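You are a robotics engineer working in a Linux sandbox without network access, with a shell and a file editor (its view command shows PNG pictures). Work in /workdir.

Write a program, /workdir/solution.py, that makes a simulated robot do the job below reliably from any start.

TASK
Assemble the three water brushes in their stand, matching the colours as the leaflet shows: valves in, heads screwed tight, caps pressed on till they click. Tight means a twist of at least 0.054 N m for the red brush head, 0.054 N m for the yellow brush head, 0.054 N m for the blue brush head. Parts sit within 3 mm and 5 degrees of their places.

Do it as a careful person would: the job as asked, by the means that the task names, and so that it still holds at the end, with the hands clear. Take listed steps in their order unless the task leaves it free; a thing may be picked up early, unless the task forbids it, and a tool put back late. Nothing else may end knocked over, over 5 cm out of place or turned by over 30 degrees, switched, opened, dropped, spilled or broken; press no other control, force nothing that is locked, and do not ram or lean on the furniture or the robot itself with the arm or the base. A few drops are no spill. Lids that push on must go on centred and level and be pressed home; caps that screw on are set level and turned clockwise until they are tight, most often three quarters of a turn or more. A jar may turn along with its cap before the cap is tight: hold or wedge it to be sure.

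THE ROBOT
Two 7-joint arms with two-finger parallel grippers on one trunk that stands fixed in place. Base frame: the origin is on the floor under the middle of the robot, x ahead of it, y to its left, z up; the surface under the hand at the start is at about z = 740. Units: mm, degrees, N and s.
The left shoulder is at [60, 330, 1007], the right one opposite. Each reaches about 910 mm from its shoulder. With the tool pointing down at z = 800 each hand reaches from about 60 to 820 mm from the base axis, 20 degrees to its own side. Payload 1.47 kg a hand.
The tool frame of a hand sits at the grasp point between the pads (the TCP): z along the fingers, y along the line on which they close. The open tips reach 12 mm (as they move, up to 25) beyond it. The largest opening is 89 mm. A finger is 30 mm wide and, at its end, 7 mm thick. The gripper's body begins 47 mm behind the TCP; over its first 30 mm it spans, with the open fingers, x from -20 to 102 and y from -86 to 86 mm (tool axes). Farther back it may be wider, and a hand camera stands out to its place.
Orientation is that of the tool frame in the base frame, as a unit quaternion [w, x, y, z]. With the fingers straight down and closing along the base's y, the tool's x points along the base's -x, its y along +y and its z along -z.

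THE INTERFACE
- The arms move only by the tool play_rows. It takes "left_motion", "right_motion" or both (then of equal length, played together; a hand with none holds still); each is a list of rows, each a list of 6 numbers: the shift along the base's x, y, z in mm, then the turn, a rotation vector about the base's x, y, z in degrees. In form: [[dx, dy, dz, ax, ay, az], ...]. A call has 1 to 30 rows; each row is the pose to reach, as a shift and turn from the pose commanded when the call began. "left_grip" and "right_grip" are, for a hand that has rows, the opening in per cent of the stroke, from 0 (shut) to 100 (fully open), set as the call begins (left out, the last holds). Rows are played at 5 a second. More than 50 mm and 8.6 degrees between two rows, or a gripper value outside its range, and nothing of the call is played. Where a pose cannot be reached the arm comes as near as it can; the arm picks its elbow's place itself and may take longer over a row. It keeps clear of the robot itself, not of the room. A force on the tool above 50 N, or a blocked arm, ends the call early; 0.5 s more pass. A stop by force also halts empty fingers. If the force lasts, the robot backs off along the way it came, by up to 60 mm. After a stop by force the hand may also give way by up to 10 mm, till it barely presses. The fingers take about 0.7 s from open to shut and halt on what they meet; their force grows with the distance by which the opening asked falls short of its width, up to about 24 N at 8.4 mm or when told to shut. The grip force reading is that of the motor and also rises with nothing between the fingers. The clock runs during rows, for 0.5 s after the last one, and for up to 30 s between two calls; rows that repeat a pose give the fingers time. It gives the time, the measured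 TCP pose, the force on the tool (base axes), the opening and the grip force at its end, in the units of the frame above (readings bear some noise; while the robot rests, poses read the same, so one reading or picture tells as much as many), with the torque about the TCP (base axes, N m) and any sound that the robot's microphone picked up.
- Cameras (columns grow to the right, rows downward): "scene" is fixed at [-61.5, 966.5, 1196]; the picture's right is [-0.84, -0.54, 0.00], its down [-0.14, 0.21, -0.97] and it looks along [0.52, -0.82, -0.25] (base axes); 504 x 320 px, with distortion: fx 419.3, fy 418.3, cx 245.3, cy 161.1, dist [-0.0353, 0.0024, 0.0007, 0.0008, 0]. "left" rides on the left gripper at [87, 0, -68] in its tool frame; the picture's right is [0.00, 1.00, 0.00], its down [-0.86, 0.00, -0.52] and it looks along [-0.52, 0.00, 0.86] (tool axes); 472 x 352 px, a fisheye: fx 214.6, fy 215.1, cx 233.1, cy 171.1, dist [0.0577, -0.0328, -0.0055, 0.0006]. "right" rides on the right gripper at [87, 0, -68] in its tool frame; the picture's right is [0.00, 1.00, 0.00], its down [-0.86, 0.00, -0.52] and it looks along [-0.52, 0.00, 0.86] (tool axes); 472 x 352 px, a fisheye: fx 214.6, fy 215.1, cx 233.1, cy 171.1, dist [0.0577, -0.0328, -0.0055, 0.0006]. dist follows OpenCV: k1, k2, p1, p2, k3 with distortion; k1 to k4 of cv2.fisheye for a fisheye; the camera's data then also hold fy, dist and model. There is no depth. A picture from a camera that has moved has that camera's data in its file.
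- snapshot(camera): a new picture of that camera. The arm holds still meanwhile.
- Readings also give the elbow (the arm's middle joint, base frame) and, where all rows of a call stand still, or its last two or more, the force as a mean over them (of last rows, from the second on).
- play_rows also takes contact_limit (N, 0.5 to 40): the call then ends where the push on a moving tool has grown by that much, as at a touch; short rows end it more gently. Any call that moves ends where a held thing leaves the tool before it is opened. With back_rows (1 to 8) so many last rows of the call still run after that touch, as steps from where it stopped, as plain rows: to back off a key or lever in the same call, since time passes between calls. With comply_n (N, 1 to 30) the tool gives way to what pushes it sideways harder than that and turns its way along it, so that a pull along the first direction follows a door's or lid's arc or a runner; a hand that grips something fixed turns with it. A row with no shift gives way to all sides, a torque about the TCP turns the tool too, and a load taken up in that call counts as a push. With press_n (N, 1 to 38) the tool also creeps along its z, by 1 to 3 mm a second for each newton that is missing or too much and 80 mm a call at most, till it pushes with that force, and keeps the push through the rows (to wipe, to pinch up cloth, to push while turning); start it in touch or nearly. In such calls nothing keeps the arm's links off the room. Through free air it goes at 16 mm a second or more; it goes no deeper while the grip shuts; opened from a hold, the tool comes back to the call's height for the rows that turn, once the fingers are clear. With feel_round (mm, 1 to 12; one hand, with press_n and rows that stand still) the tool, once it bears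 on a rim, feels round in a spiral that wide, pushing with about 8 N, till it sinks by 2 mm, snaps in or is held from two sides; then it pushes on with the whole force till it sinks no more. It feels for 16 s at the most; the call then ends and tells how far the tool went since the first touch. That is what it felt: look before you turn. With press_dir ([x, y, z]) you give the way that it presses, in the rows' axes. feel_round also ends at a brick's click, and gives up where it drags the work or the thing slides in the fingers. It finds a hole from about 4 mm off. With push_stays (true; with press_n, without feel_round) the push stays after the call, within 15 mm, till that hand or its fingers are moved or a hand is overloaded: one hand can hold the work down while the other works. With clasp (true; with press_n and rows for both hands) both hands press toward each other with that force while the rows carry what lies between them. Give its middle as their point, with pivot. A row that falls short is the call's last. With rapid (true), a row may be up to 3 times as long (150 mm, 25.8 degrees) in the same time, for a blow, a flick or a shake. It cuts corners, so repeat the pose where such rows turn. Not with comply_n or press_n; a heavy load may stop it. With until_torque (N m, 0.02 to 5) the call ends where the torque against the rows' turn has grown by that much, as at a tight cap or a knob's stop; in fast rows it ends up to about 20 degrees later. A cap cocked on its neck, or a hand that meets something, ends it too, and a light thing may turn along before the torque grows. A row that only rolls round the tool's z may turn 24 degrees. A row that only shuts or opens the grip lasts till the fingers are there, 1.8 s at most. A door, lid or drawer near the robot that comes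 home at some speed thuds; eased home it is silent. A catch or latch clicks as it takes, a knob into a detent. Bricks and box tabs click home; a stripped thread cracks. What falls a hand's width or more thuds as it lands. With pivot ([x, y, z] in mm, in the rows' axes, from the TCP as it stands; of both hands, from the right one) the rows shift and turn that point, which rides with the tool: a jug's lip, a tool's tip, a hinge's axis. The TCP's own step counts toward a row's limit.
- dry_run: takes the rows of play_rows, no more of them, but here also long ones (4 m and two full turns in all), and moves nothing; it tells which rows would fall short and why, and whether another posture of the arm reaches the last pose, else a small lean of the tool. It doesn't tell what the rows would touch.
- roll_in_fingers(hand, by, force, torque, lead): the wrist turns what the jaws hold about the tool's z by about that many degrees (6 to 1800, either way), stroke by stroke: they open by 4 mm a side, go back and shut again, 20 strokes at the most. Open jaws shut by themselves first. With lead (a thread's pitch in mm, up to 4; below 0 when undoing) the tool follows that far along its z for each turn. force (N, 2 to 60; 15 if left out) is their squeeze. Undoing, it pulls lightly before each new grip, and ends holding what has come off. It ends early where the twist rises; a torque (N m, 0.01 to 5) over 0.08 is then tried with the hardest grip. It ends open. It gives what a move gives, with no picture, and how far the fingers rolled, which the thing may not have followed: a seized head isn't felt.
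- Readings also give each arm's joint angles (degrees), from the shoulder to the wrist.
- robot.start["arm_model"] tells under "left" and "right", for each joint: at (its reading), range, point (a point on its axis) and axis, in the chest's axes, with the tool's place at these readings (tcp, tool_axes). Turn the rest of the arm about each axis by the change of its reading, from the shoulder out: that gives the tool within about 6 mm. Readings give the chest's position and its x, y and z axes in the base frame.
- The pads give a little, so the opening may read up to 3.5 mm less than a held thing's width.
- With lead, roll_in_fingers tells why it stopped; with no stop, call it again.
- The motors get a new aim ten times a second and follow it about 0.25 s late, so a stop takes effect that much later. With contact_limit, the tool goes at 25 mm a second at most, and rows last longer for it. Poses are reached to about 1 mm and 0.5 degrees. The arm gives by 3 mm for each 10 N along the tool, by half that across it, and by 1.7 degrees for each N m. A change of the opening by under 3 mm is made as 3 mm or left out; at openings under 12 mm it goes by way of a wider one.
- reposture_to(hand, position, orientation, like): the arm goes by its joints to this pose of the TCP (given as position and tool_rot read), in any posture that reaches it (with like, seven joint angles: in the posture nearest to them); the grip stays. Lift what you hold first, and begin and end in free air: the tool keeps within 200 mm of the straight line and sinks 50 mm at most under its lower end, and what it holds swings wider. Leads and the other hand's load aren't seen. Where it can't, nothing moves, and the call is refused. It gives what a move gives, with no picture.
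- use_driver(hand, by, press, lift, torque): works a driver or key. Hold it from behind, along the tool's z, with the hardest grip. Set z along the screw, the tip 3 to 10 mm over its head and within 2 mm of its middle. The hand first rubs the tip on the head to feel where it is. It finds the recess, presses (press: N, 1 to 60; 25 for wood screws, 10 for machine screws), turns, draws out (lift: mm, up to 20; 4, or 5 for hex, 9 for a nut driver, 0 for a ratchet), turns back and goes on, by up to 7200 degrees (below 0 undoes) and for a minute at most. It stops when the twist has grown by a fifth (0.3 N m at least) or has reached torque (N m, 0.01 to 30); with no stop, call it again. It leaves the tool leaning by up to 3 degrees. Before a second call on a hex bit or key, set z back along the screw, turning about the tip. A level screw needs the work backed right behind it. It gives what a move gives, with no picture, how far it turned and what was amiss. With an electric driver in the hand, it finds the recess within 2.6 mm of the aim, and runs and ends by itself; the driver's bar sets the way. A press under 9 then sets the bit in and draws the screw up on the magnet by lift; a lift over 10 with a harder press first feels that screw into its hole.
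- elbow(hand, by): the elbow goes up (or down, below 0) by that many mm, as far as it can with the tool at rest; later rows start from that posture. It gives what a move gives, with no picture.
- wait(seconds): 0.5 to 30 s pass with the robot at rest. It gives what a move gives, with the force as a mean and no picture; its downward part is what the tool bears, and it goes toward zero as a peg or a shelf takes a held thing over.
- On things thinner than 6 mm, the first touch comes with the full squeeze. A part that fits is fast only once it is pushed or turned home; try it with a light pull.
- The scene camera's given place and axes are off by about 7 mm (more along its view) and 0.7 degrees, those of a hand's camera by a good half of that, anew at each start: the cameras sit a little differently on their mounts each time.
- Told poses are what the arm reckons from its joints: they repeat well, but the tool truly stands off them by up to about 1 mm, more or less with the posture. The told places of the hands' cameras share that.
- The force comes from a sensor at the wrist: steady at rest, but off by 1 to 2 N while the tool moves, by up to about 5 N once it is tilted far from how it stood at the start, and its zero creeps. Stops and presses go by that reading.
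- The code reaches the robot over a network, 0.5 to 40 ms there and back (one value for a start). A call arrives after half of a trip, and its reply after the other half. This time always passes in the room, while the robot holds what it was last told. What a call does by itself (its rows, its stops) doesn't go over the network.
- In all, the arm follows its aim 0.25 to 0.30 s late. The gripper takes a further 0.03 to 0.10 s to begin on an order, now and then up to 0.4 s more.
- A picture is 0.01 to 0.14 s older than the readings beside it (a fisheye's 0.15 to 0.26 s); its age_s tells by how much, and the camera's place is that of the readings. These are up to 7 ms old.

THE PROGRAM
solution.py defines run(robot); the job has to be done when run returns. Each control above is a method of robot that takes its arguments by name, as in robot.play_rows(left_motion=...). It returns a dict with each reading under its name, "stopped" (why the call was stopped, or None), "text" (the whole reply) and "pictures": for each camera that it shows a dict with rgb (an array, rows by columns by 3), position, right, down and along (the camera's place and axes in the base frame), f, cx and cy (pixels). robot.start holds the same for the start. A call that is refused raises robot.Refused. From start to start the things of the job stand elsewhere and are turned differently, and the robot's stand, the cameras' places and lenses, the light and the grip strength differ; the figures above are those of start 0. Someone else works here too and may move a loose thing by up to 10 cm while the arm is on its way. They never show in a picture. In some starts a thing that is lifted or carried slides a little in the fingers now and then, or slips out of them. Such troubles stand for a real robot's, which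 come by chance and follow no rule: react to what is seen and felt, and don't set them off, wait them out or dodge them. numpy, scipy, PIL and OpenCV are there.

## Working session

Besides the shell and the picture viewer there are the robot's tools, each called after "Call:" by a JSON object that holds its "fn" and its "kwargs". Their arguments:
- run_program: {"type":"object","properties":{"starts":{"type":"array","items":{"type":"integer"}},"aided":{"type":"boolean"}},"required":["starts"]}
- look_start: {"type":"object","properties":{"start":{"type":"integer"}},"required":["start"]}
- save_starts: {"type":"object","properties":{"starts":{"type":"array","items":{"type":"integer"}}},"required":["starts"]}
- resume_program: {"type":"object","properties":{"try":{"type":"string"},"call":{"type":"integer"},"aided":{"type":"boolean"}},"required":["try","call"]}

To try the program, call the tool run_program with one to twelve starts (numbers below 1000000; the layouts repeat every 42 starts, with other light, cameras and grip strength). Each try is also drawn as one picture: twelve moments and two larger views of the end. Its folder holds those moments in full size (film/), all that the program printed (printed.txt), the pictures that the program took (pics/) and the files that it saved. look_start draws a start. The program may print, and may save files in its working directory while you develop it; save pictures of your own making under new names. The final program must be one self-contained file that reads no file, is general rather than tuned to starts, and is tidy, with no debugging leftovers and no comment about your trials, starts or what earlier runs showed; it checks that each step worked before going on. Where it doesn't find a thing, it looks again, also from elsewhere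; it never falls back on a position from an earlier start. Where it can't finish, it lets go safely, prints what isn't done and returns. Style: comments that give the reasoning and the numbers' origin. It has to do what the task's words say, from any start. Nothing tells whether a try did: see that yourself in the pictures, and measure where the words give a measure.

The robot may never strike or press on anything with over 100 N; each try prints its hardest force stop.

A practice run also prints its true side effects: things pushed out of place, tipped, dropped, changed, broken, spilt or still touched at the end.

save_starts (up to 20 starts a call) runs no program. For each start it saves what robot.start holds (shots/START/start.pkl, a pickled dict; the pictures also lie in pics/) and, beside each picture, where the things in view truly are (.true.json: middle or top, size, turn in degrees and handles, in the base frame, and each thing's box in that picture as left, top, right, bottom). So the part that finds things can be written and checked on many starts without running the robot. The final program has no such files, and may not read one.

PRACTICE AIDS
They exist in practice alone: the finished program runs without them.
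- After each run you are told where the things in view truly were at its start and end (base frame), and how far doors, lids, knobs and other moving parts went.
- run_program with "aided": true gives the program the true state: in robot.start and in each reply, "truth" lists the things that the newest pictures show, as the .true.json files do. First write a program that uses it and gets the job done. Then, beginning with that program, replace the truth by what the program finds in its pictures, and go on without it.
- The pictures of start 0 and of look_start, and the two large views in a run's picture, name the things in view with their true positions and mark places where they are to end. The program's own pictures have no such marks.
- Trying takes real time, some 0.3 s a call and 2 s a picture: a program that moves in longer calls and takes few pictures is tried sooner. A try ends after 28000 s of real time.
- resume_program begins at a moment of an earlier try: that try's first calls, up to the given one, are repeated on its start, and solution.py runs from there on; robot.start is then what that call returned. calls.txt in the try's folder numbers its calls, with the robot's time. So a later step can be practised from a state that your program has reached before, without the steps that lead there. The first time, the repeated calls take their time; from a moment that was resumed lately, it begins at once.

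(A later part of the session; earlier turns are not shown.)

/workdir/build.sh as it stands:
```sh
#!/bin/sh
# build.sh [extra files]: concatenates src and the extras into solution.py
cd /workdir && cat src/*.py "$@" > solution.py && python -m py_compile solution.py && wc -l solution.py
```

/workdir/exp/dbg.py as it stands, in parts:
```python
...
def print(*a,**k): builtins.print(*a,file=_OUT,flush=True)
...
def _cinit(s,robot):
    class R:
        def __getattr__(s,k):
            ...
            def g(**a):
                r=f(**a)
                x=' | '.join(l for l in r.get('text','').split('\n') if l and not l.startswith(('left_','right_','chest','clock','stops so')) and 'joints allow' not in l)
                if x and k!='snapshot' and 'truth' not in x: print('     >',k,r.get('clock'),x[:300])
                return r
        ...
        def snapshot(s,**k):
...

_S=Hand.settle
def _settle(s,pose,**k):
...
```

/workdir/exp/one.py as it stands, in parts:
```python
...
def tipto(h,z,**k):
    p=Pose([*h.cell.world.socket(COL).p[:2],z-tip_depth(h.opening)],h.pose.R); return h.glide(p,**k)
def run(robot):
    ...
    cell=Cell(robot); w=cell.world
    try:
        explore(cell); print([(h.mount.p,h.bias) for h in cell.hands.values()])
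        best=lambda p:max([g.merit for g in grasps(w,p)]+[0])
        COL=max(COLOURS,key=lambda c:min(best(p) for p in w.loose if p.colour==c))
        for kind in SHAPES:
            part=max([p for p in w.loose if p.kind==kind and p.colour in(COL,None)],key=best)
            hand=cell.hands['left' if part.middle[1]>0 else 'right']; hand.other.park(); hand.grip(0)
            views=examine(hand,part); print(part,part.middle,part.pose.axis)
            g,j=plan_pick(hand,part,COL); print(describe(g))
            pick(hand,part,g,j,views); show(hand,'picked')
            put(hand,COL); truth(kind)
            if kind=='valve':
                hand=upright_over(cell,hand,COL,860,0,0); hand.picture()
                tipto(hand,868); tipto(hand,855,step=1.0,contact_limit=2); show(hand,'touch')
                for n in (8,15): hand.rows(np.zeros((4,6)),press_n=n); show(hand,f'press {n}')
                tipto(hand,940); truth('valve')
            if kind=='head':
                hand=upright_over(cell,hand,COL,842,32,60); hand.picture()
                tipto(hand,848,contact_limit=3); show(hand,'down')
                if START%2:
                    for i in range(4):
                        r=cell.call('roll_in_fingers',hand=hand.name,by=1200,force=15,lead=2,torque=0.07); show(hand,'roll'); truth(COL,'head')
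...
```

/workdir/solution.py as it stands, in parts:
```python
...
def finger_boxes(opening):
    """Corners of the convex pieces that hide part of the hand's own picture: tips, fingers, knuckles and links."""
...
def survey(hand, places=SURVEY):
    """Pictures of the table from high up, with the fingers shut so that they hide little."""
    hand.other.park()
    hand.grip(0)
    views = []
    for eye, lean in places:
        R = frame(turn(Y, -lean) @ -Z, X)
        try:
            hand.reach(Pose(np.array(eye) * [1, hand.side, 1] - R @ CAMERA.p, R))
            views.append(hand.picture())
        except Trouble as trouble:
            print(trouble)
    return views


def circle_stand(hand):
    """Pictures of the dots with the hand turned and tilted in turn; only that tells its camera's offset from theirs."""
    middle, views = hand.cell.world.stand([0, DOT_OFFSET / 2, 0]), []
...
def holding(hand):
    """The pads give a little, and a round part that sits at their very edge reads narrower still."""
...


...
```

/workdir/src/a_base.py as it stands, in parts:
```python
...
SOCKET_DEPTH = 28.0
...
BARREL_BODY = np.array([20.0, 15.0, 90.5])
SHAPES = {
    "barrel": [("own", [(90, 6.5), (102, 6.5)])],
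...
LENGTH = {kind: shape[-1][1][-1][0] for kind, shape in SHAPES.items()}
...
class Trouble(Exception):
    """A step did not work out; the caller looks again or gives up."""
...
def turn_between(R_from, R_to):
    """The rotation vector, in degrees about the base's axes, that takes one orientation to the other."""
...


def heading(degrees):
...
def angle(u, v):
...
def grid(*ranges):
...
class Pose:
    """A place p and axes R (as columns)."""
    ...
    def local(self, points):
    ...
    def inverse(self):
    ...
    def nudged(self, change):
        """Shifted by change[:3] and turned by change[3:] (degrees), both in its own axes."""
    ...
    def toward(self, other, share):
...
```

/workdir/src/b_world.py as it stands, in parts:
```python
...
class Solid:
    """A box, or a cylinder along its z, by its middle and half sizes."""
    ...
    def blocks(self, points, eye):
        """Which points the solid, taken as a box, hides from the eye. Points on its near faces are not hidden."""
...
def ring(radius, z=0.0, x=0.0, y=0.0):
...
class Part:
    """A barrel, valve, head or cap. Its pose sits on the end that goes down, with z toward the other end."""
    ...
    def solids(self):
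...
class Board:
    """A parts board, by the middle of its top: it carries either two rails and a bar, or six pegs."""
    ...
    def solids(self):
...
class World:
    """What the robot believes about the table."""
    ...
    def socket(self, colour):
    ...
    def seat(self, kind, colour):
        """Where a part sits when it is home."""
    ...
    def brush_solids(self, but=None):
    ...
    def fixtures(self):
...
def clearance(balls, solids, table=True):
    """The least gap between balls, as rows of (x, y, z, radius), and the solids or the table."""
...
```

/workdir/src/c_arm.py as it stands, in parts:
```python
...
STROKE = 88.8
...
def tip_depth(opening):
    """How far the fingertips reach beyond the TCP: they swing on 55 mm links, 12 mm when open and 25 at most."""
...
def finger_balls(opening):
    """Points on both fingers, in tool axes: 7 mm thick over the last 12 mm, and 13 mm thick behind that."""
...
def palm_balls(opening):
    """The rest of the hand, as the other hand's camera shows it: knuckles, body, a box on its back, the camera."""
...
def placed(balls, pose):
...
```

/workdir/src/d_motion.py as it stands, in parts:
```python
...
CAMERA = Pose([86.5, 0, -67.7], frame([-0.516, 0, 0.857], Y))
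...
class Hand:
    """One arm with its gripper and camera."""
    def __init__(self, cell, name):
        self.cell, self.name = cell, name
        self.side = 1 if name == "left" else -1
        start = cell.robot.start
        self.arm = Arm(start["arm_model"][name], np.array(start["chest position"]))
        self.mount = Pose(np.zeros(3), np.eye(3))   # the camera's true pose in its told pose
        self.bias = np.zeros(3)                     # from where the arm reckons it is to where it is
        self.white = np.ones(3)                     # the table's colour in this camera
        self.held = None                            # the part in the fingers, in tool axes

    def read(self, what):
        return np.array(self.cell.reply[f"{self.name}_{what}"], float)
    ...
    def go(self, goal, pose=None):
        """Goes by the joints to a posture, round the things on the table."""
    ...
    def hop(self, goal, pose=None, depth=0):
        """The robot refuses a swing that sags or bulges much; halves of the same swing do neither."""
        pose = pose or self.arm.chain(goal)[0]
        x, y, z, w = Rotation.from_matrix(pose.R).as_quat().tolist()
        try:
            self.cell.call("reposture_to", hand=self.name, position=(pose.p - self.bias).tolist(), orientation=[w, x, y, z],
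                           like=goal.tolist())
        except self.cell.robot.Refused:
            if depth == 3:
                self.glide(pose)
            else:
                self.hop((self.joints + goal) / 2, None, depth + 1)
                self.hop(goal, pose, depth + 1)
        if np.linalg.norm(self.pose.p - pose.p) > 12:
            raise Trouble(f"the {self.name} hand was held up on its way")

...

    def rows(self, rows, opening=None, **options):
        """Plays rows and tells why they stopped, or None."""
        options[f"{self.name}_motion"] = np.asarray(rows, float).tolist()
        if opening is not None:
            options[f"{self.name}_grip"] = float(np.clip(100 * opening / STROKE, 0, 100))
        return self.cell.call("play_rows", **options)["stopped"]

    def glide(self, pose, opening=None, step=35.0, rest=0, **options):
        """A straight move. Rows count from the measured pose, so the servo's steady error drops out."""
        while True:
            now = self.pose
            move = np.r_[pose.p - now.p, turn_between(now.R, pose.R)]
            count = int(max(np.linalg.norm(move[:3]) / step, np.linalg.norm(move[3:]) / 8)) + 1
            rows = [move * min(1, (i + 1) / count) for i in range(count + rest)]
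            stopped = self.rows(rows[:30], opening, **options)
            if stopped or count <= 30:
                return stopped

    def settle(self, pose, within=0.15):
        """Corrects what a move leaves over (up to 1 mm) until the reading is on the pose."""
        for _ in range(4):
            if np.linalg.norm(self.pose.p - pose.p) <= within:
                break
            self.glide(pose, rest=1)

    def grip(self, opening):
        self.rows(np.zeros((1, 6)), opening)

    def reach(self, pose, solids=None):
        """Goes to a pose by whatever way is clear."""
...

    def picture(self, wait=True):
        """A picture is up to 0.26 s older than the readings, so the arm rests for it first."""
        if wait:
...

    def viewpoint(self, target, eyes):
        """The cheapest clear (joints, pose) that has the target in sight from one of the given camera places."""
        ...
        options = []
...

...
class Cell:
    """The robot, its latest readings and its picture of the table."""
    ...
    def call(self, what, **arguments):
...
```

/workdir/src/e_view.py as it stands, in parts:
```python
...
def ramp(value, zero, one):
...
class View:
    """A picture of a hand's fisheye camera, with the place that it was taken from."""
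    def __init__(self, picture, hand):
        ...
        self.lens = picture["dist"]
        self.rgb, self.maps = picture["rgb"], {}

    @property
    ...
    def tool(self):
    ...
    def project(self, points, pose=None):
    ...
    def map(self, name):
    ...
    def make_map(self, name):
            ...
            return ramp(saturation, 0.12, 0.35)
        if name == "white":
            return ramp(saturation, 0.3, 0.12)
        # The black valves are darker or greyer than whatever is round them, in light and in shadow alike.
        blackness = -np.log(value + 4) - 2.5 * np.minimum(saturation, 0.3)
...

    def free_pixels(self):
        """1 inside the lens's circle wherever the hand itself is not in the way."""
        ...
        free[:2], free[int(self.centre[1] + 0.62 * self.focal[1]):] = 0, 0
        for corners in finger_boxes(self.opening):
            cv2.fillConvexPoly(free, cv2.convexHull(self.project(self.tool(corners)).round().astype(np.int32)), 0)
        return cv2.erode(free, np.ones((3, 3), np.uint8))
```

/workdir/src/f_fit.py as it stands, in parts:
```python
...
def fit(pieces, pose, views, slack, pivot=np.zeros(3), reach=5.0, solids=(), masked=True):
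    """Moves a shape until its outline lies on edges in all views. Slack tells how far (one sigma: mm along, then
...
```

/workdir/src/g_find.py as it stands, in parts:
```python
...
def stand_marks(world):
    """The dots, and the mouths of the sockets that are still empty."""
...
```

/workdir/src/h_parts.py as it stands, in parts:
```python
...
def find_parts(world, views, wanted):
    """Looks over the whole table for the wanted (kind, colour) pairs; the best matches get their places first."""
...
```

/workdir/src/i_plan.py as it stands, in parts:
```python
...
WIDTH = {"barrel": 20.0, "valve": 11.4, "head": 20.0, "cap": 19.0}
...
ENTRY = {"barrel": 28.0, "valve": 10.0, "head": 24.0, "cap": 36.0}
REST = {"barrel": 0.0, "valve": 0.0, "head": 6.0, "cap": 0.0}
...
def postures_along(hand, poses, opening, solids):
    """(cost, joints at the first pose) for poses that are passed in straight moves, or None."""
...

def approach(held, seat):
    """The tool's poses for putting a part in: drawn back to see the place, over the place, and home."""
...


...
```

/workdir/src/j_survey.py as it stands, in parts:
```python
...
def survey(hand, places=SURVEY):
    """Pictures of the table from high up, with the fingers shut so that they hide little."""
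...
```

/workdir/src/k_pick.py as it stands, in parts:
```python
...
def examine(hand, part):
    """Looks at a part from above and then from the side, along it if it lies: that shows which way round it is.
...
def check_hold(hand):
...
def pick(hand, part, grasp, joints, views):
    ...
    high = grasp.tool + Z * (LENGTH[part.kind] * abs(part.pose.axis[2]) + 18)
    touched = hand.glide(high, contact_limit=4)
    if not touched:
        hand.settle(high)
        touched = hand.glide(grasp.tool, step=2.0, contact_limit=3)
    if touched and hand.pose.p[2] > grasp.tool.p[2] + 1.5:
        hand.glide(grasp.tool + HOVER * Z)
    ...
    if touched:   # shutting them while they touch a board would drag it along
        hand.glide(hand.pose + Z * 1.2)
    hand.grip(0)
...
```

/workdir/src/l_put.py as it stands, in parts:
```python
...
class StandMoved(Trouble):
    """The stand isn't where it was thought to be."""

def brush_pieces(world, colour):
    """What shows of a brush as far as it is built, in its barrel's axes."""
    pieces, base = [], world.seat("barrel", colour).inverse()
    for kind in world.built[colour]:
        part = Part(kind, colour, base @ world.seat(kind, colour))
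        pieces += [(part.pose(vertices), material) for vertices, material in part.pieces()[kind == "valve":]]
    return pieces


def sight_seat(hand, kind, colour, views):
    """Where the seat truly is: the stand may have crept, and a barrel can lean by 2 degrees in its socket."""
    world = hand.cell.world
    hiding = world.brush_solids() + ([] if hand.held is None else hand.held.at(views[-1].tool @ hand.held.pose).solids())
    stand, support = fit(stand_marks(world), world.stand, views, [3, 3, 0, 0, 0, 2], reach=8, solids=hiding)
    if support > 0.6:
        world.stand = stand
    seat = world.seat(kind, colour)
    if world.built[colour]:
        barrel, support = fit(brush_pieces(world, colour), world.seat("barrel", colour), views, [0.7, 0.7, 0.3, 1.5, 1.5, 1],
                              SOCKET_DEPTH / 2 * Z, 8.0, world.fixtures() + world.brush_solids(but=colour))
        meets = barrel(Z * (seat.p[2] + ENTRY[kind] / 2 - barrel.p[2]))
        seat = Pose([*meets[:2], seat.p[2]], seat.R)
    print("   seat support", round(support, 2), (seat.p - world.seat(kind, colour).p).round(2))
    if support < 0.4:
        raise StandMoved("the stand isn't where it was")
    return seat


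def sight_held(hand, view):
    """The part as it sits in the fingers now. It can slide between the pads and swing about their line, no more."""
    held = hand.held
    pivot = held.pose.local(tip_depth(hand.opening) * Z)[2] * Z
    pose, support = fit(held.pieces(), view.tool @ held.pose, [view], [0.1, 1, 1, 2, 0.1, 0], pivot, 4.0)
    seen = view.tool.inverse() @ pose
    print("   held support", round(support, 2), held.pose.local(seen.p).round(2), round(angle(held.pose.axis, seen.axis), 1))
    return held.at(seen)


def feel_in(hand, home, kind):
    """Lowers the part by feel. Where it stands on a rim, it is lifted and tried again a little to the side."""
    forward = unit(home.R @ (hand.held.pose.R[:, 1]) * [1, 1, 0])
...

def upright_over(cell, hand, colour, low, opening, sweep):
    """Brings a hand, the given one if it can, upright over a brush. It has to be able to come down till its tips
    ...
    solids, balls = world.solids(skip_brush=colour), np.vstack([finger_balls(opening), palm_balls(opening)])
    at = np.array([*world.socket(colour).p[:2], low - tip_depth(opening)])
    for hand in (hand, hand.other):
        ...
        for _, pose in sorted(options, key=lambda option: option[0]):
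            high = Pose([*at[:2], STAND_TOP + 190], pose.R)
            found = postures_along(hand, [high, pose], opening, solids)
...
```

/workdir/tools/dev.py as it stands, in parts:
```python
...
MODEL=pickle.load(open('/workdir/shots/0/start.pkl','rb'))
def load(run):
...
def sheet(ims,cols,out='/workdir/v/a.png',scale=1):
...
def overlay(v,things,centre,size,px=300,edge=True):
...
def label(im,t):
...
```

```bash
cd /workdir && cat >> tools/dev.py <<'E'
def world_of(d,w=None):
    w=w or World(); P=lambda p:None if p is None else Pose(*p)
    w.stand=P(d['stand']); w.slots=d['slots']; w.leaflet=P(d['leaflet']); w.boards=[Board(Pose(p,R),r) for p,R,r in d['boards']]
    w.loose=[Part(k,cc,Pose(p,R)) for k,cc,p,R in d['loose']]; w.clutter=[Solid(Pose(p,np.eye(3)),h) for p,h in d['clutter']]
    if 'built' in d: w.built={k:list(v) for k,v in d['built'].items()}; w.tight=set(d['tight'])
    return w
_logs={}
def logof(run):
    if run not in _logs: _logs.clear(); _logs[run]=pickle.load(open(f'/workdir/runs/{run}/log.pkl','rb'))['log']
    return _logs[run]
def at(run,i):
    """(cell, hand, view) as they were at picture i"""
    e=logof(run)[i]; c=Cell(types.SimpleNamespace(start=MODEL)); c.reply=e['read']; world_of(e['world'],c.world); h=c.hands[e['cam']]
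    h.mount=Pose(*e['mount']); h.bias=e['bias']; h.white=e['white']; h.held=e['held'] and Part(*e['held'][:2],Pose(*e['held'][2:]))
    v=View(e['pic'],h); v.truth=e['truth']; v.tag=e['tag']; return c,h,v
E
cat > exp/t9.py <<'E'
exec(open('/workdir/tools/dev.py').read())
ims=[]
for r,i,col in (('018_start0',22,'blue'),('018_start0',23,'blue'),('018_start2',22,'yellow'),('018_start0',28,'blue'),('018_start2',28,'yellow')):
    c,h,v=at(r,i); w=c.world; B=w.seat('barrel',col)
    print(B.p,[t['centre'] for t in v.truth if col in t['name'] and 'barrel' in t['name']])
    b,s=fit(brush_pieces(w,col),B,[v],[0.7,0.7,0.3,1.5,1.5,1],14*Z,8.0,w.fixtures()); print(s,b.p,b(102*Z))
    ims.append([label(v.map('rgb')[:,60:412],str(i)),overlay(v,[(brush_pieces(w,col),B)],B(85*Z),70,352),overlay(v,[(brush_pieces(w,col),b),h.held.at(v.tool@h.held.pose)],B(85*Z),70,352)])
sheet([i[k] for k in range(3) for i in ims],5)
E
python exp/t9.py
```

```text
[525.2    6.04 748.  ] [[524.0, 5.0, 799.0]]
0.6470946039937285 [525.15   6.09 747.99] [525.6    4.6  849.98]
[523.77   5.89 748.  ] [[524.0, 5.0, 799.0]]
0.8089994363334118 [523.56   5.81 747.97] [525.1    4.62 849.95]
[585.16  43.65 748.  ] [[586.0, 43.0, 799.0]]
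0.601216237324257 [584.99  43.69 747.98] [588.03  43.24 849.93]
[523.82   5.77 748.  ] [[523.0, 6.0, 799.0]]
0.0355181481670983 [523.84   5.8  748.  ] [523.55   5.29 849.99]
[586.03  43.69 748.  ] [[585.0, 43.0, 799.0]]
0.13079675749197275 [586.02  43.76 748.  ] [586.22  43.34 850.  ]
```

View /workdir/v/a.png

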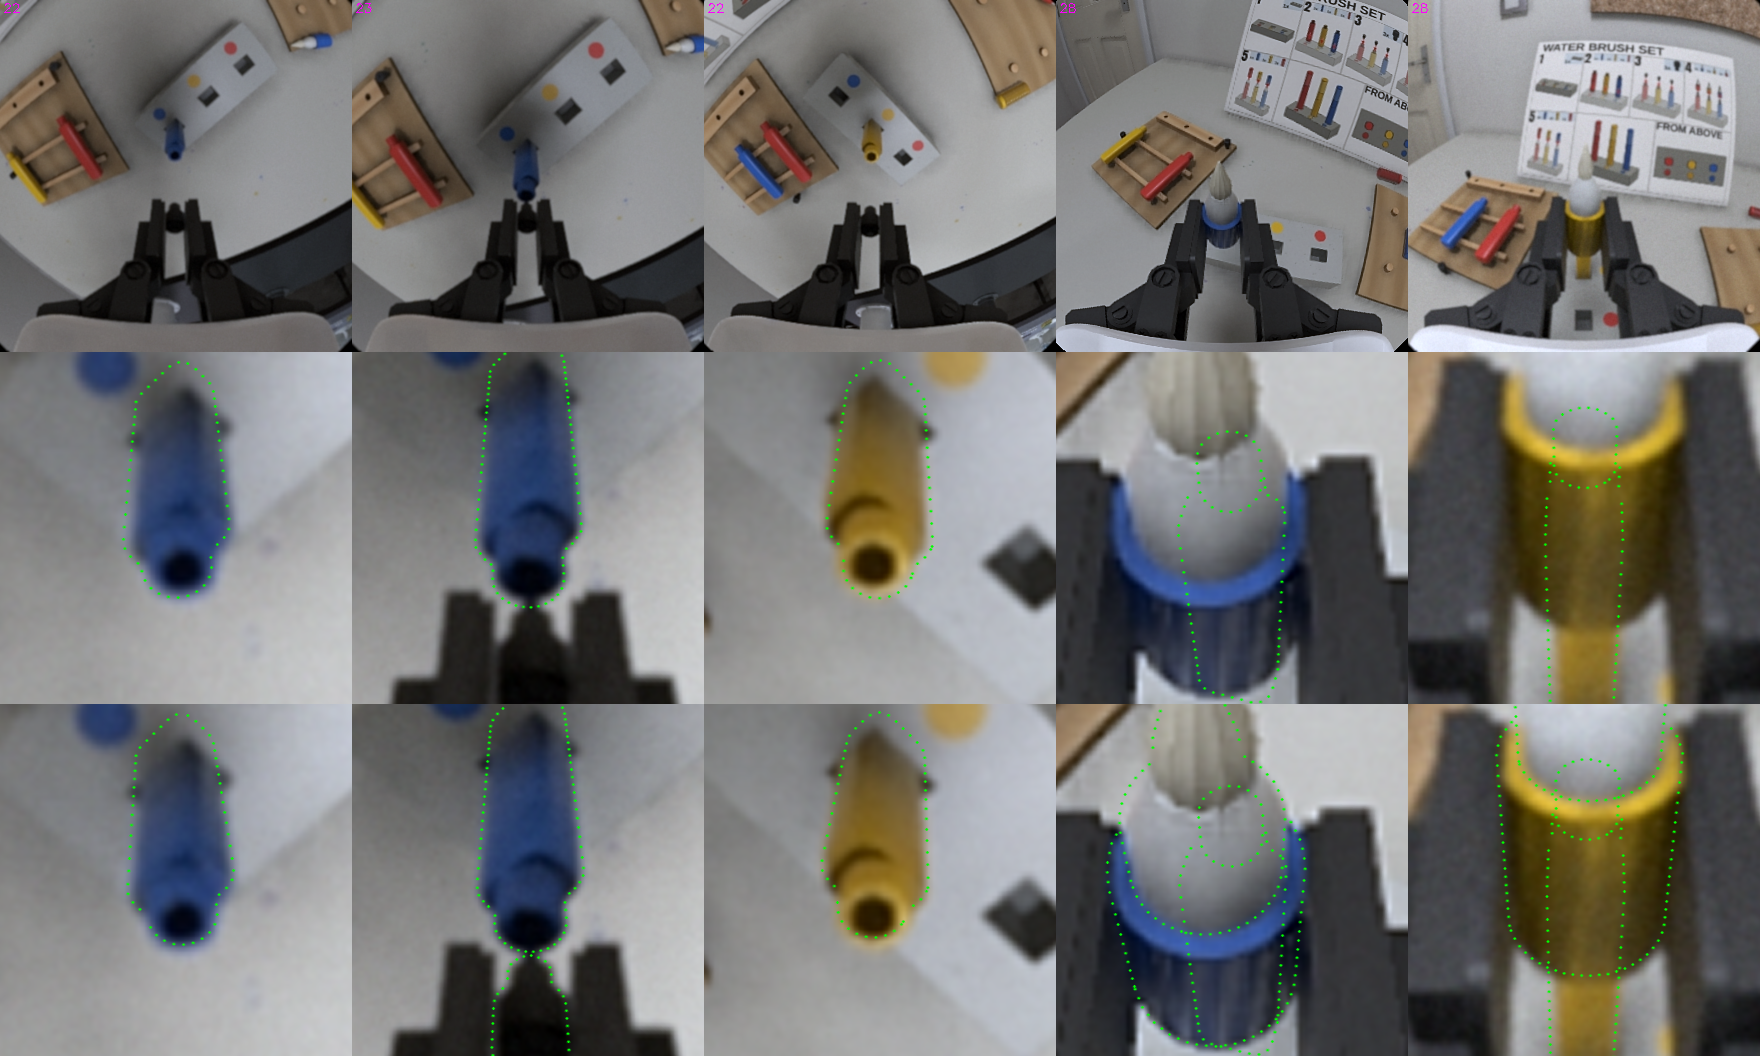

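```bash
cd /workdir && python - <<'E'
p='src/e_view.py'; s=open(p).read()
s=s.replace('''        if name == "white":
            return ramp(saturation, 0.3, 0.12)
''','''        if name == "hole":
            return -np.log(value + 4)
''')
open(p,'w').write(s)
p='src/f_fit.py'; s=open(p).read()
s+='''

def best_fit(pieces, poses, *arguments):
    """A fit from each of several first guesses; a later guess has to be clearly better than the first."""
    fits = [fit(pieces, pose, *arguments) for pose in poses]
    best = max(fits, key=lambda result: result[1])
    return best if best[1] > fits[0][1] + 0.04 else fits[0]
'''
open(p,'w').write(s)
p='src/a_base.py'; s=open(p).read()
s=s.replace('''SHAPES = {''','''BORE_RADIUS = 3.9
SHAPES = {''')
open(p,'w').write(s)
p='src/d_motion.py'; s=open(p).read()
a=s.index('    def rows('); b=s.index('    def grip(')
s=s[:a]+'''    def rows(self, rows, opening=None, **options):
        """Plays rows and tells why they stopped, or None."""
        options[f"{self.name}_motion"] = np.asarray(rows, float).tolist()
        if opening is not None:
            options[f"{self.name}_grip"] = float(np.clip(100 * opening / STROKE, 0, 100))
        return self.cell.call("play_rows", **options)["stopped"]

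    @property
    def aim(self):
        """The pose that rows count from. It is the one last asked for, which the arm misses by some 0.5 mm, anew
        for each pose; where the arm is far from that, it was stopped and counts from where it is."""
        now = self.pose
        on_course = np.linalg.norm(self.asked.p - now.p) < 1.8 and np.linalg.norm(turn_between(self.asked.R, now.R)) < 1.5
        return self.asked if on_course else now

    def glide(self, pose, step=35.0, **options):
        """A straight move. Tells why it stopped, or None."""
        while True:
            start = self.aim
            move = np.r_[pose.p - start.p, turn_between(start.R, pose.R)]
            count = int(max(np.linalg.norm(move[:3]) / step, np.linalg.norm(move[3:]) / 8)) + 1
            stopped = self.rows([move * (i + 1) / count for i in range(count)][:30], **options)
            # After a touch the robot counts from the line, as far along as the tool got.
            share = (self.pose.p - start.p) @ move[:3] / (move[:3] @ move[:3] + 1e-6) if stopped else min(30 / count, 1)
            self.asked = start.toward(pose, share)
            if stopped or count <= 30:
                return stopped

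'''+s[b:]
s=s.replace('''                           like=goal.tolist())
''','''                           like=goal.tolist())
            self.asked = pose
''')
s=s.replace('''        self.held = None                            # the part in the fingers, in tool axes
''','''        self.held = None                            # the part in the fingers, in tool axes
        self.asked = self.pose
''')
open(p,'w').write(s)

p='src/i_plan.py'; s=open(p).read()
a=s.index('def approach'); b=s.index('HOVER =')
s=s[:a]+'''def approach(held, seat, aside):
    """The tool's poses for putting a part in: drawn back and aside, so that neither the fingers nor the part hide
    the place; over the place; and home."""
    home = seat @ held.pose.inverse()
    over = home + Z * (ENTRY[held.kind] + 12)
    return over + (home.R @ [0, 42 * aside, -45] + 8 * Z), over, home + Z * REST[held.kind]


def plan_put(hand, held, colour):
    """The joints to begin from, the seat's turn about its axis and the side to look from, or None. Only a barrel's
    turn is bound."""
    world, options = hand.cell.world, []
    others = world.solids(skip_brush=colour)
    balls = np.vstack([finger_balls(WIDTH[held.kind] + 12), palm_balls(WIDTH[held.kind] + 12)])
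    for yaw, aside in grid((0, 180) if held.kind == "barrel" else range(0, 360, 15), (-1, 1)):
        seat = world.seat(held.kind, colour).nudged([0, 0, 0, 0, 0, yaw])
        poses = approach(held, seat, aside)
        room = min(clearance(placed(balls, poses[2]), others),
                   *(clearance(placed(np.vstack([balls, held.balls()]), poses[0].toward(poses[1], share)), others) for share in (0, 0.5, 1)))
        if room >= 4:
            hidden = any(solid.blocks(seat(ENTRY[held.kind] * Z)[None], poses[0](CAMERA.p))[0] for solid in world.brush_solids(but=colour))
            awkward = angle(seat.R[:, 1], (hand.arm.points[0] - seat.p) * [1, 1, 0])
            options.append((awkward - 3 * min(room, 18) + 60 * hidden, yaw, aside, poses))
    for _, yaw, aside, poses in sorted(options, key=lambda option: option[0])[:16]:
        found = postures_along(hand, poses, WIDTH[held.kind], world.solids())
        if found:
            return found[1], yaw, aside
    return None


'''+s[b:]
open(p,'w').write(s)

p='src/k_pick.py'; s=open(p).read()
s=s.replace('''    touched = hand.glide(high, contact_limit=4)
    if not touched:
        hand.settle(high)
        touched = hand.glide(grasp.tool, step=2.0, contact_limit=3)
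''','''    touched = hand.glide(high, contact_limit=4) or hand.glide(grasp.tool, step=2.0, contact_limit=3)
''').replace('hand.glide(hand.pose + ','hand.glide(hand.aim + ')
open(p,'w').write(s)

p='src/l_put.py'; s=open(p).read()
a=s.index('def brush_pieces'); b=s.index('def upright_over')
s=s[:a]+'''def brush_pieces(world, colour):
    """What shows of a brush as far as it is built, in its barrel's axes."""
    kinds, base = world.built[colour], world.seat("barrel", colour).inverse()
    pieces = Part("barrel", colour, None).pieces()["head" in kinds:]   # a head covers the neck
    if kinds[-1] == "barrel":
        return pieces + [(ring(BORE_RADIUS, LENGTH["barrel"]), "hole")]
    lift = REST["head"] if kinds[-1] == "head" and colour not in world.tight else 0
    for kind, shown in {"valve": [("valve", slice(1, 3))], "head": [("head", slice(3))], "cap": [("head", slice(1)), ("cap", slice(1))]}[kinds[-1]]:
        part = Part(kind, colour, base @ world.seat(kind, colour) + Z * lift)
        pieces += [(part.pose(vertices), material) for vertices, material in part.pieces()[shown]]
    return pieces


def sight_brush(hand, colour, view):
    """The barrel's pose and the support of the brush's outline, or the stand's if the socket is empty. The stand
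    may have crept a little, and a barrel can lean by 2 degrees in its socket."""
    world = hand.cell.world
    held = [] if hand.held is None else hand.held.at(view.tool @ hand.held.pose).solids()
    stand, support = fit(stand_marks(world), world.stand, [view], [3, 3, 0, 0, 0, 2], reach=8, solids=held + world.brush_solids())
    if support > 0.6:
        world.stand = stand
    barrel = world.seat("barrel", colour)
    if world.built[colour]:
        leaning = [barrel.nudged([0, 0, 0, x, y, 0]) for x, y in grid((0, -1.5, 1.5), (0, -1.5, 1.5))]
        barrel, support = best_fit(brush_pieces(world, colour), leaning, [view], [0.7, 0.7, 0.3, 1.5, 1.5, 1], SOCKET_DEPTH / 2 * Z,
                                   4.0, held + world.fixtures() + world.brush_solids(but=colour))
    print("   brush support", round(support, 2), barrel(102 * Z).round(2), world.socket(colour).p.round(2))
    return barrel, support


def sight_held(hand, view):
    """The part as it sits in the fingers now. It can slide between the pads and swing about their line, no more."""
    held = hand.held
    pivot = held.pose.local(tip_depth(hand.opening) * Z)[2] * Z
    pose, support = fit(held.pieces(), view.tool @ held.pose, [view], [0.1, 1, 1, 2, 0.1, 0], pivot, 4.0)
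    seen = view.tool.inverse() @ pose
    print("   held support", round(support, 2), held.pose.local(seen.p).round(2), round(angle(held.pose.axis, seen.axis), 1))
    return held.at(seen)


def feel_in(hand, home, kind):
    """Lowers the part by feel. Where it stands on a rim, it is lifted and tried again a little to the side.
    Tells if it went in."""
    depth = ENTRY[kind] - REST[kind]
    height = depth + 3
    for radius, yaw in [(0, 0)] + [(1.4, yaw) for yaw in (0, 180, 90, 270)] + [(2.4, yaw) for yaw in (45, 225, 135, 315)]:
        place = home + radius * (home.R @ hand.held.pose.R @ heading(90 + yaw))
        hand.glide(place + Z * height, contact_limit=4)
        touched = hand.glide(place - 4 * Z, step=1.4, contact_limit=3)
        short = hand.pose.p[2] - home.p[2]
        print("   feel", radius, yaw, bool(touched), round(short, 1), hand.read("wrist_force"))
        if touched and 1.5 < short < depth - 4:   # it is past the rim, and only rubs
            touched = hand.glide(place - 4 * Z, step=1.4, contact_limit=8)
            short = hand.pose.p[2] - home.p[2]
            print("   more", bool(touched), round(short, 1), hand.read("wrist_force"))
        check_hold(hand)
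        if not touched:
            return False
        if short < 0.55 * depth:
            return True
        height = short + 4
        hand.glide(hand.aim + 4 * Z)
    return False


def put(hand, colour):
    """Carries the held part to its place in that colour's socket, sets it in and lets go."""
    world, kind = hand.cell.world, hand.held.kind
    found = plan_put(hand, hand.held, colour)
    if found is None:
        raise Trouble(f"the {hand.name} hand can't put the {hand.held} in as it holds it")
    joints, yaw, aside = found
    back, _, _ = approach(hand.held, world.seat(kind, colour).nudged([0, 0, 0, 0, 0, yaw]), aside)
    hand.go(joints, back)
    check_hold(hand)
    view = hand.picture()
    hand.held = sight_held(hand, view)
    barrel, support = sight_brush(hand, colour, view)
    if support < 0.4:
        raise StandMoved("the stand isn't where it was")
    seat = world.seat(kind, colour).nudged([0, 0, 0, 0, 0, yaw])
    seat.p[:2] = barrel(Z * (seat.p[2] + ENTRY[kind] / 2 - barrel.p[2]))[:2]
    hand.glide(approach(hand.held, seat, aside)[1], contact_limit=5)
    check_hold(hand)
    hand.held = sight_held(hand, hand.picture())
    back, over, home = approach(hand.held, seat, aside)
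    if not feel_in(hand, home, kind):
        hand.glide(over)
        raise Trouble(f"the {hand.held} doesn't go in")
    hand.grip(WIDTH[kind] + 12)
    hand.held = None
    world.built[colour].append(kind)
    hand.glide(hand.aim + (-25 * home.axis * [1, 1, 0] + 12 * Z), step=10.0)
    hand.glide(over + (-45 * home.axis + 25 * Z))


'''+s[b:]
s=s.replace('low - tip_depth(opening)','low + tip_depth(opening)').replace('STAND_TOP + 190], pose.R)','STAND_TOP + 200], pose.R)')
open(p,'w').write(s)
p='exp/dbg.py'; s=open(p).read()
s=s[:s.index('_S=Hand.settle')]
s=s.replace("x[:300])","x.replace('the force on the tool changed by as much as was asked; the commanded pose now lies on the row\\'s line, as far along as the tool got','touch')[:300])")
open(p,'w').write(s)
p='exp/one.py'; s=open(p).read()
s=s.replace('z-tip_depth(h.opening)],h.pose.R)','z+tip_depth(h.opening)],h.aim.R)').replace('tipto(hand,868);','tipto(hand,868,contact_limit=3);')
s=s.replace("hand.picture()","sight_brush(hand,COL,hand.picture())")
s=s.replace("            views=examine(hand,part);","""            try: views=examine(hand,part)
            except Gone:
                w.loose.remove(part); part=find_parts(w,survey(hand),[(kind,part.colour)])[0]; w.loose.append(part); views=examine(hand,part)
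           """)
open(p,'w').write(s)
E
./build.sh exp/dbg.py exp/one.py
cat > exp/t9.py <<'E'
exec(open('/workdir/tools/dev.py').read())
ims=[]
for r,i,col in (('018_start0',22,'blue'),('018_start0',23,'blue'),('018_start2',22,'yellow'),('018_start2',23,'yellow'),('018_start3',22,'yellow')):
    c,h,v=at(r,i); w=c.world; t=time.time()
    b,s=sight_brush(h,col,v); print(time.time()-t)
    ims.append(overlay(v,[(brush_pieces(w,col),b)],b(95*Z),40,352))
sheet(ims,5)
E
python exp/t9.py; python exp/p1.py start3 | cut -c1-130
```

```text
1741 solution.py
   brush support 0.72 [523.52   5.57 849.99] [523.77   5.89 776.  ]
0.35146117210388184
   brush support 0.7 [524.54   5.16 849.97] [523.86   5.71 776.  ]
0.3248867988586426
   brush support 0.64 [585.88  44.27 850.  ] [586.37  43.97 776.  ]
0.25803136825561523
   brush support 0.67 [585.74  43.55 849.99] [585.87  43.55 776.  ]
0.24704265594482422
   brush support 0.68 [528.55   0.44 849.99] [529.06   0.98 776.  ]
0.23145103454589844
start3 [528.59   0.66 776.  ] -113
   red barrel     [606. 168. 769.] 90 pitch 70 side 1 tip [-2.25 70.  ] open 29.0 merit 1.26 tilt 20 0.8s
   yellow barrel  [607. 292. 769.] 90 pitch 70 side 1 tip [-2.25 70.  ] open 29.0 merit 1.25 tilt 20 0.4s
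   blue barrel    [606. 230. 769.] 90 pitch 70 side 1 tip [-1.5 68. ] open 29.0 merit 1.25 tilt 20 0.4s
   valve          [683. 341. 746.] 90 pitch 45 side -1 tip [6.75 6.  ] open 20.4 merit -0.08 tilt 45 1.5s
   valve          [680. 125. 753.] 0 pitch 0 side 1 tip [ 0. 11.] open 20.4 merit 1.08 tilt 0 2.4s
   valve          [615. 139. 763.] 0 pitch 0 side 1 tip [ 3. 11.] open 20.4 merit 1.10 tilt 0 2.3s
   red head       [ 643. -369.  750.] 86 pitch 70 side 1 tip [-3. 12.] open 29.0 merit 1.30 tilt 16 1.6s
   yellow head    [ 552. -237.  759.] 90 pitch 70 side 1 tip [-2.25 12.  ] open 29.0 merit 1.26 tilt 20 0.8s
   blue head      [ 443. -316.  750.] 90 pitch 80 side 1 tip [-4.5 12. ] open 29.0 merit 1.21 tilt 10 0.9s
   red cap        [ 663. -299.  758.] 90 pitch 90 side 1 tip [-2.25 30.  ] open 28.0 merit 1.00 tilt 12 4.4s
   yellow cap     [ 670. -126.  759.] 90 pitch 70 side 1 tip [-1.5 28. ] open 28.0 merit 1.29 tilt 20 1.4s
   blue cap       [ 649. -215.  758.] 90 pitch 70 side 1 tip [-1.5 28. ] open 28.0 merit 1.28 tilt 20 1.5s
```

View /workdir/v/a.png

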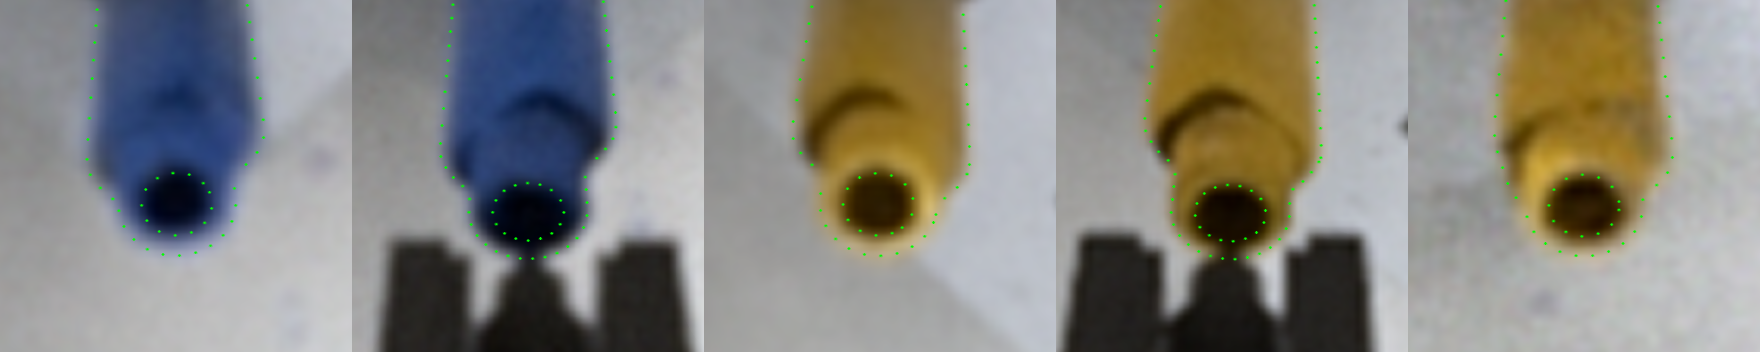

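```bash
cd /workdir && python - <<'E'
p='src/a_base.py'; s=open(p).read(); s=s.replace('BORE_RADIUS = 3.9','BORE_RADIUS = 4.2'); open(p,'w').write(s)
p='src/e_view.py'; s=open(p).read()
s=s.replace('''        for corners in finger_boxes(self.opening):
            cv2.fillConvexPoly(free, cv2.convexHull(self.project(self.tool(corners)).round().astype(np.int32)), 0)
''','''        for vertices in finger_boxes(self.opening) + self.carried:
            cv2.fillConvexPoly(free, cv2.convexHull(self.project(self.tool(vertices)).round().astype(np.int32)), 0)
''').replace('''        self.rgb, self.maps = picture["rgb"], {}
''','''        self.rgb, self.maps, self.carried = picture["rgb"], {}, []
''').replace('''    def free_pixels(self):''','''    def cover(self, held):
        """From now on the part in the fingers counts as a piece of the hand."""
        self.carried = [held.pose(vertices) for vertices, _ in held.pieces()]
        self.maps.pop("free", None)

    def free_pixels(self):''')
open(p,'w').write(s)
p='src/d_motion.py'; s=open(p).read()
a=s.index('    def picture('); b=s.index('    def viewpoint')
s=s[:a]+'''    def picture(self):
        """A picture is up to 0.26 s older than the readings, so the arm rests for it first. Every picture also shows
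        how a held part sits by now."""
        self.cell.call("wait", seconds=0.5)
        view = View(self.cell.robot.snapshot(camera=self.name)["pictures"][self.name], self)
        if holding(self):
            self.held = sight_held(self.held, view)
            view.cover(self.held)
        return view

'''+s[b:]
open(p,'w').write(s)
p='src/l_put.py'; s=open(p).read()
s=s.replace('def sight_brush(hand, colour, view):','def sight_brush(world, colour, views):').replace('''    world = hand.cell.world
    held = [] if hand.held is None else hand.held.at(view.tool @ hand.held.pose).solids()
''','').replace('world.stand, [view], [3','world.stand, views, [3').replace('solids=held + world','solids=world').replace('leaning, [view], [0.7, 0.7, 0.3','leaning, views, [0.7, 0.7, 0.5').replace('4.0, held + world','4.0, world')
s=s.replace('def sight_held(hand, view):','def sight_held(held, view):').replace('''    held = hand.held
    pivot = held.pose.local(tip_depth(hand.opening) * Z)''','''    pivot = held.pose.local(tip_depth(view.opening) * Z)''')
a=s.index('    check_hold(hand)\n    view = hand.picture()'); b=s.index('    if not feel_in')
s=s[:a]+'''    views = []
    while len(views) < 2:
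        if views:
            hand.glide(over, contact_limit=5)
        views.append(hand.picture())
        check_hold(hand)
        barrel, support = sight_brush(world, colour, views)
        if support < 0.4 and len(views) == 1:
            raise StandMoved("the stand isn't where it was")
        seat = world.seat(kind, colour).nudged([0, 0, 0, 0, 0, yaw])
        seat.p[:2] = barrel(Z * (seat.p[2] + ENTRY[kind] / 2 - barrel.p[2]))[:2]
        back, over, home = approach(hand.held, seat, aside)
'''+s[b:]
open(p,'w').write(s)
p='exp/one.py'; s=open(p).read()
s=s.replace("sight_brush(hand,COL,hand.picture())","sight_brush(w,COL,[hand.picture()])")
open(p,'w').write(s)
E
./build.sh exp/dbg.py exp/one.py; python -m pyflakes solution.py 2>/dev/null | head
```

```text
1747 solution.py
```

Call:
{"fn": "run_program", "kwargs": {"starts": [0,3,2], "aided": true}}

```text
start 0: the program ran to its end; ended at 399 s after 254 calls; force stops 0; side effects: none; picture: runs/019_start0/film.png
truly, at the start (base frame, mm): water brush stand middle [542.0, -48.0, 758.0], turned 104.0 degrees; red water brush barrel middle [566.0, 134.0, 768.0], turned -97.0 degrees; yellow water brush barrel middle [581.0, 257.0, 768.0], turned -97.0 degrees; flow valve middle [705.0, 276.0, 760.0], turned -31.0 degrees; blue water brush barrel middle [573.0, 195.0, 768.0], turned -97.0 degrees; flow valve middle [599.0, 286.0, 760.0], turned 6.0 degrees; red brush head middle [792.0, -296.0, 750.0], turned 172.0 degrees; red brush cap middle [767.0, -206.0, 750.0], turned 8.0 degrees; yellow brush head middle [622.0, -375.0, 759.0], turned -170.0 degrees; yellow brush cap middle [757.0, -360.0, 750.0], turned 3.0 degrees; blue brush head middle [540.0, -208.0, 758.0],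 turned -10.0 degrees; blue brush cap middle [636.0, -252.0, 759.0], turned 88.0 degrees; water brush parts board middle [635.0, -280.0, 748.0], turned -90.0 degrees; water brush parts board middle [602.0, 192.0, 751.0], turned -97.0 degrees
truly, at the end (base frame, mm): water brush stand middle [542.0, -48.0, 758.0], turned 104.0 degrees; red water brush barrel middle [566.0, 134.0, 768.0], turned -97.0 degrees; flow valve middle [674.0, 92.0, 760.0], turned -151.0 degrees; yellow water brush barrel middle [581.0, 257.0, 768.0], turned -97.0 degrees; flow valve middle [524.0, 6.0, 851.0], turned 58.0 degrees; blue water brush barrel middle [524.0, 6.0, 799.0], turned -76.0 degrees; flow valve middle [599.0, 286.0, 760.0], turned 6.0 degrees; red brush head middle [792.0, -296.0, 750.0], turned 172.0 degrees; red brush cap middle [767.0, -206.0, 750.0], turned 8.0 degrees; yellow brush head middle [622.0, -375.0, 759.0], turned -170.0 degrees; yellow brush cap middle [757.0, -360.0, 750.0], turned 3.0 degrees; blue brush head middle [524.0, 6.0, 870.0], turned -138.0 degrees; blue brush cap middle [524.0, 6.0, 890.0], turned -160.0 degrees; water brush parts board middle [602.0, 192.0, 751.0], turned -97.0 degrees; water brush parts board middle [635.0, -280.0, 748.0], turned -90.0 degrees; water brush leaflet middle [875.0, -50.0, 873.0], turned -90.0 degrees

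start 3: the program ran to its end; ended at 142 s after 80 calls; force stops 0; side effects: pen yellow barrel is still touched; picture: runs/019_start3/film.png
truly, at the start (base frame, mm): water brush stand middle [532.0, -1.0, 758.0], turned 67.0 degrees; red water brush barrel middle [606.0, 168.0, 768.0], turned -90.0 degrees; flow valve middle [680.0, 125.0, 751.0], turned -142.0 degrees; yellow water brush barrel middle [606.0, 292.0, 768.0], turned -90.0 degrees; blue water brush barrel middle [606.0, 230.0, 768.0], turned -90.0 degrees; flow valve middle [615.0, 138.0, 760.0], turned 101.0 degrees; red brush head middle [642.0, -354.0, 750.0], turned 7.0 degrees; red brush cap middle [663.0, -300.0, 759.0], turned -148.0 degrees; yellow brush head middle [555.0, -221.0, 759.0], turned -12.0 degrees; yellow brush cap middle [670.0, -127.0, 758.0], turned -15.0 degrees; blue brush head middle [452.0, -331.0, 750.0], turned -148.0 degrees; blue brush cap middle [648.0, -216.0, 759.0], turned -74.0 degrees; water brush parts board middle [635.0, 230.0, 751.0], turned -90.0 degrees; water brush parts board middle [635.0, -230.0, 748.0], turned -90.0 degrees
truly, at the end (base frame, mm): water brush stand middle [532.0, -1.0, 758.0], turned 67.0 degrees; red water brush barrel middle [606.0, 168.0, 768.0], turned -90.0 degrees; flow valve middle [680.0, 125.0, 751.0], turned -142.0 degrees; yellow water brush barrel middle [527.0, 1.0, 837.0], turned -113.0 degrees; flow valve middle [682.0, 344.0, 746.0], turned -180.0 degrees; blue water brush barrel middle [606.0, 230.0, 768.0], turned -90.0 degrees; flow valve middle [615.0, 138.0, 760.0], turned 101.0 degrees; red brush head middle [642.0, -354.0, 750.0], turned 7.0 degrees; red brush cap middle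 [663.0, -300.0, 759.0], turned -148.0 degrees; yellow brush head middle [555.0, -221.0, 759.0], turned -12.0 degrees; yellow brush cap middle [670.0, -127.0, 758.0], turned -15.0 degrees; blue brush head middle [452.0, -331.0, 750.0], turned -148.0 degrees; blue brush cap middle [648.0, -216.0, 759.0], turned -74.0 degrees; water brush parts board middle [635.0, 230.0, 751.0], turned -90.0 degrees; water brush parts board middle [635.0, -230.0, 748.0], turned -90.0 degrees; red painting shirt middle [562.0, -537.0, 762.0], its own corners (two of the hem, then the upper outer ends) [[542.0, -579.0, 741.0], [577.0, -544.0, 762.0], [496.0, -621.0, 743.0], [637.0, -569.0, 741.0]], the middle of its top edge [484.0, -437.0, 744.0], 24% lying open
^^^^^
  File "solution.py", line 1615, in put
    raise Trouble(f"the {hand.held} doesn't go in")
<run_path>.Trouble: the yellow barrel doesn't go in

start 2: the program ran to its end; ended at 320 s after 200 calls; force stops 0; side effects: pen blue cap is still touched; picture: runs/019_start2/film.png
truly, at the start (base frame, mm): water brush stand middle [587.0, 39.0, 758.0], turned 16.0 degrees; red water brush barrel middle [614.0, 166.0, 768.0], turned -88.0 degrees; flow valve middle [536.0, 218.0, 751.0], turned -56.0 degrees; yellow water brush barrel middle [610.0, 290.0, 768.0], turned -88.0 degrees; flow valve middle [728.0, 327.0, 760.0], turned 50.0 degrees; blue water brush barrel middle [612.0, 228.0, 768.0], turned -88.0 degrees; flow valve middle [609.0, 134.0, 760.0], turned -82.0 degrees; red brush head middle [652.0, -277.0, 758.0], turned 152.0 degrees; red brush cap middle [771.0, -253.0, 750.0], turned 168.0 degrees; yellow brush head middle [787.0, -328.0, 750.0], turned -50.0 degrees; yellow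 brush cap middle [538.0, -148.0, 759.0], turned 5.0 degrees; blue brush head middle [686.0, -364.0, 750.0], turned 146.0 degrees; blue brush cap middle [536.0, -321.0, 758.0], turned 104.0 degrees; water brush parts board middle [641.0, 229.0, 751.0], turned -88.0 degrees; water brush parts board middle [627.0, -222.0, 748.0], turned -85.0 degrees
truly, at the end (base frame, mm): water brush stand middle [587.0, 39.0, 758.0], turned 16.0 degrees; red water brush barrel middle [614.0, 166.0, 768.0], turned -88.0 degrees; flow valve middle [536.0, 218.0, 751.0], turned -56.0 degrees; yellow water brush barrel middle [610.0, 290.0, 768.0], turned -88.0 degrees; flow valve middle [728.0, 327.0, 760.0], turned 50.0 degrees; blue water brush barrel middle [640.0, 58.0, 799.0], turned -167.0 degrees; red brush head middle [652.0, -277.0, 759.0], turned 152.0 degrees; red brush cap middle [771.0, -253.0, 750.0], turned 168.0 degrees; yellow brush head middle [787.0, -328.0, 750.0], turned -50.0 degrees; yellow brush cap middle [538.0, -148.0, 759.0], turned 5.0 degrees; blue brush head middle [640.0, 58.0, 874.0], turned -110.0 degrees; blue brush cap middle [582.0, 74.0, 960.0], turned -161.0 degrees; water brush parts board middle [641.0, 229.0, 751.0], turned -88.0 degrees; water brush leaflet middle [878.0, 30.0, 873.0], turned -89.0 degrees; water brush parts board middle [627.0, -222.0, 748.0], turned -85.0 degrees
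^^^^
  File "solution.py", line 1609, in put
    raise StandMoved("the stand isn't where it was")
<run_path>.StandMoved: the stand isn't where it was
```

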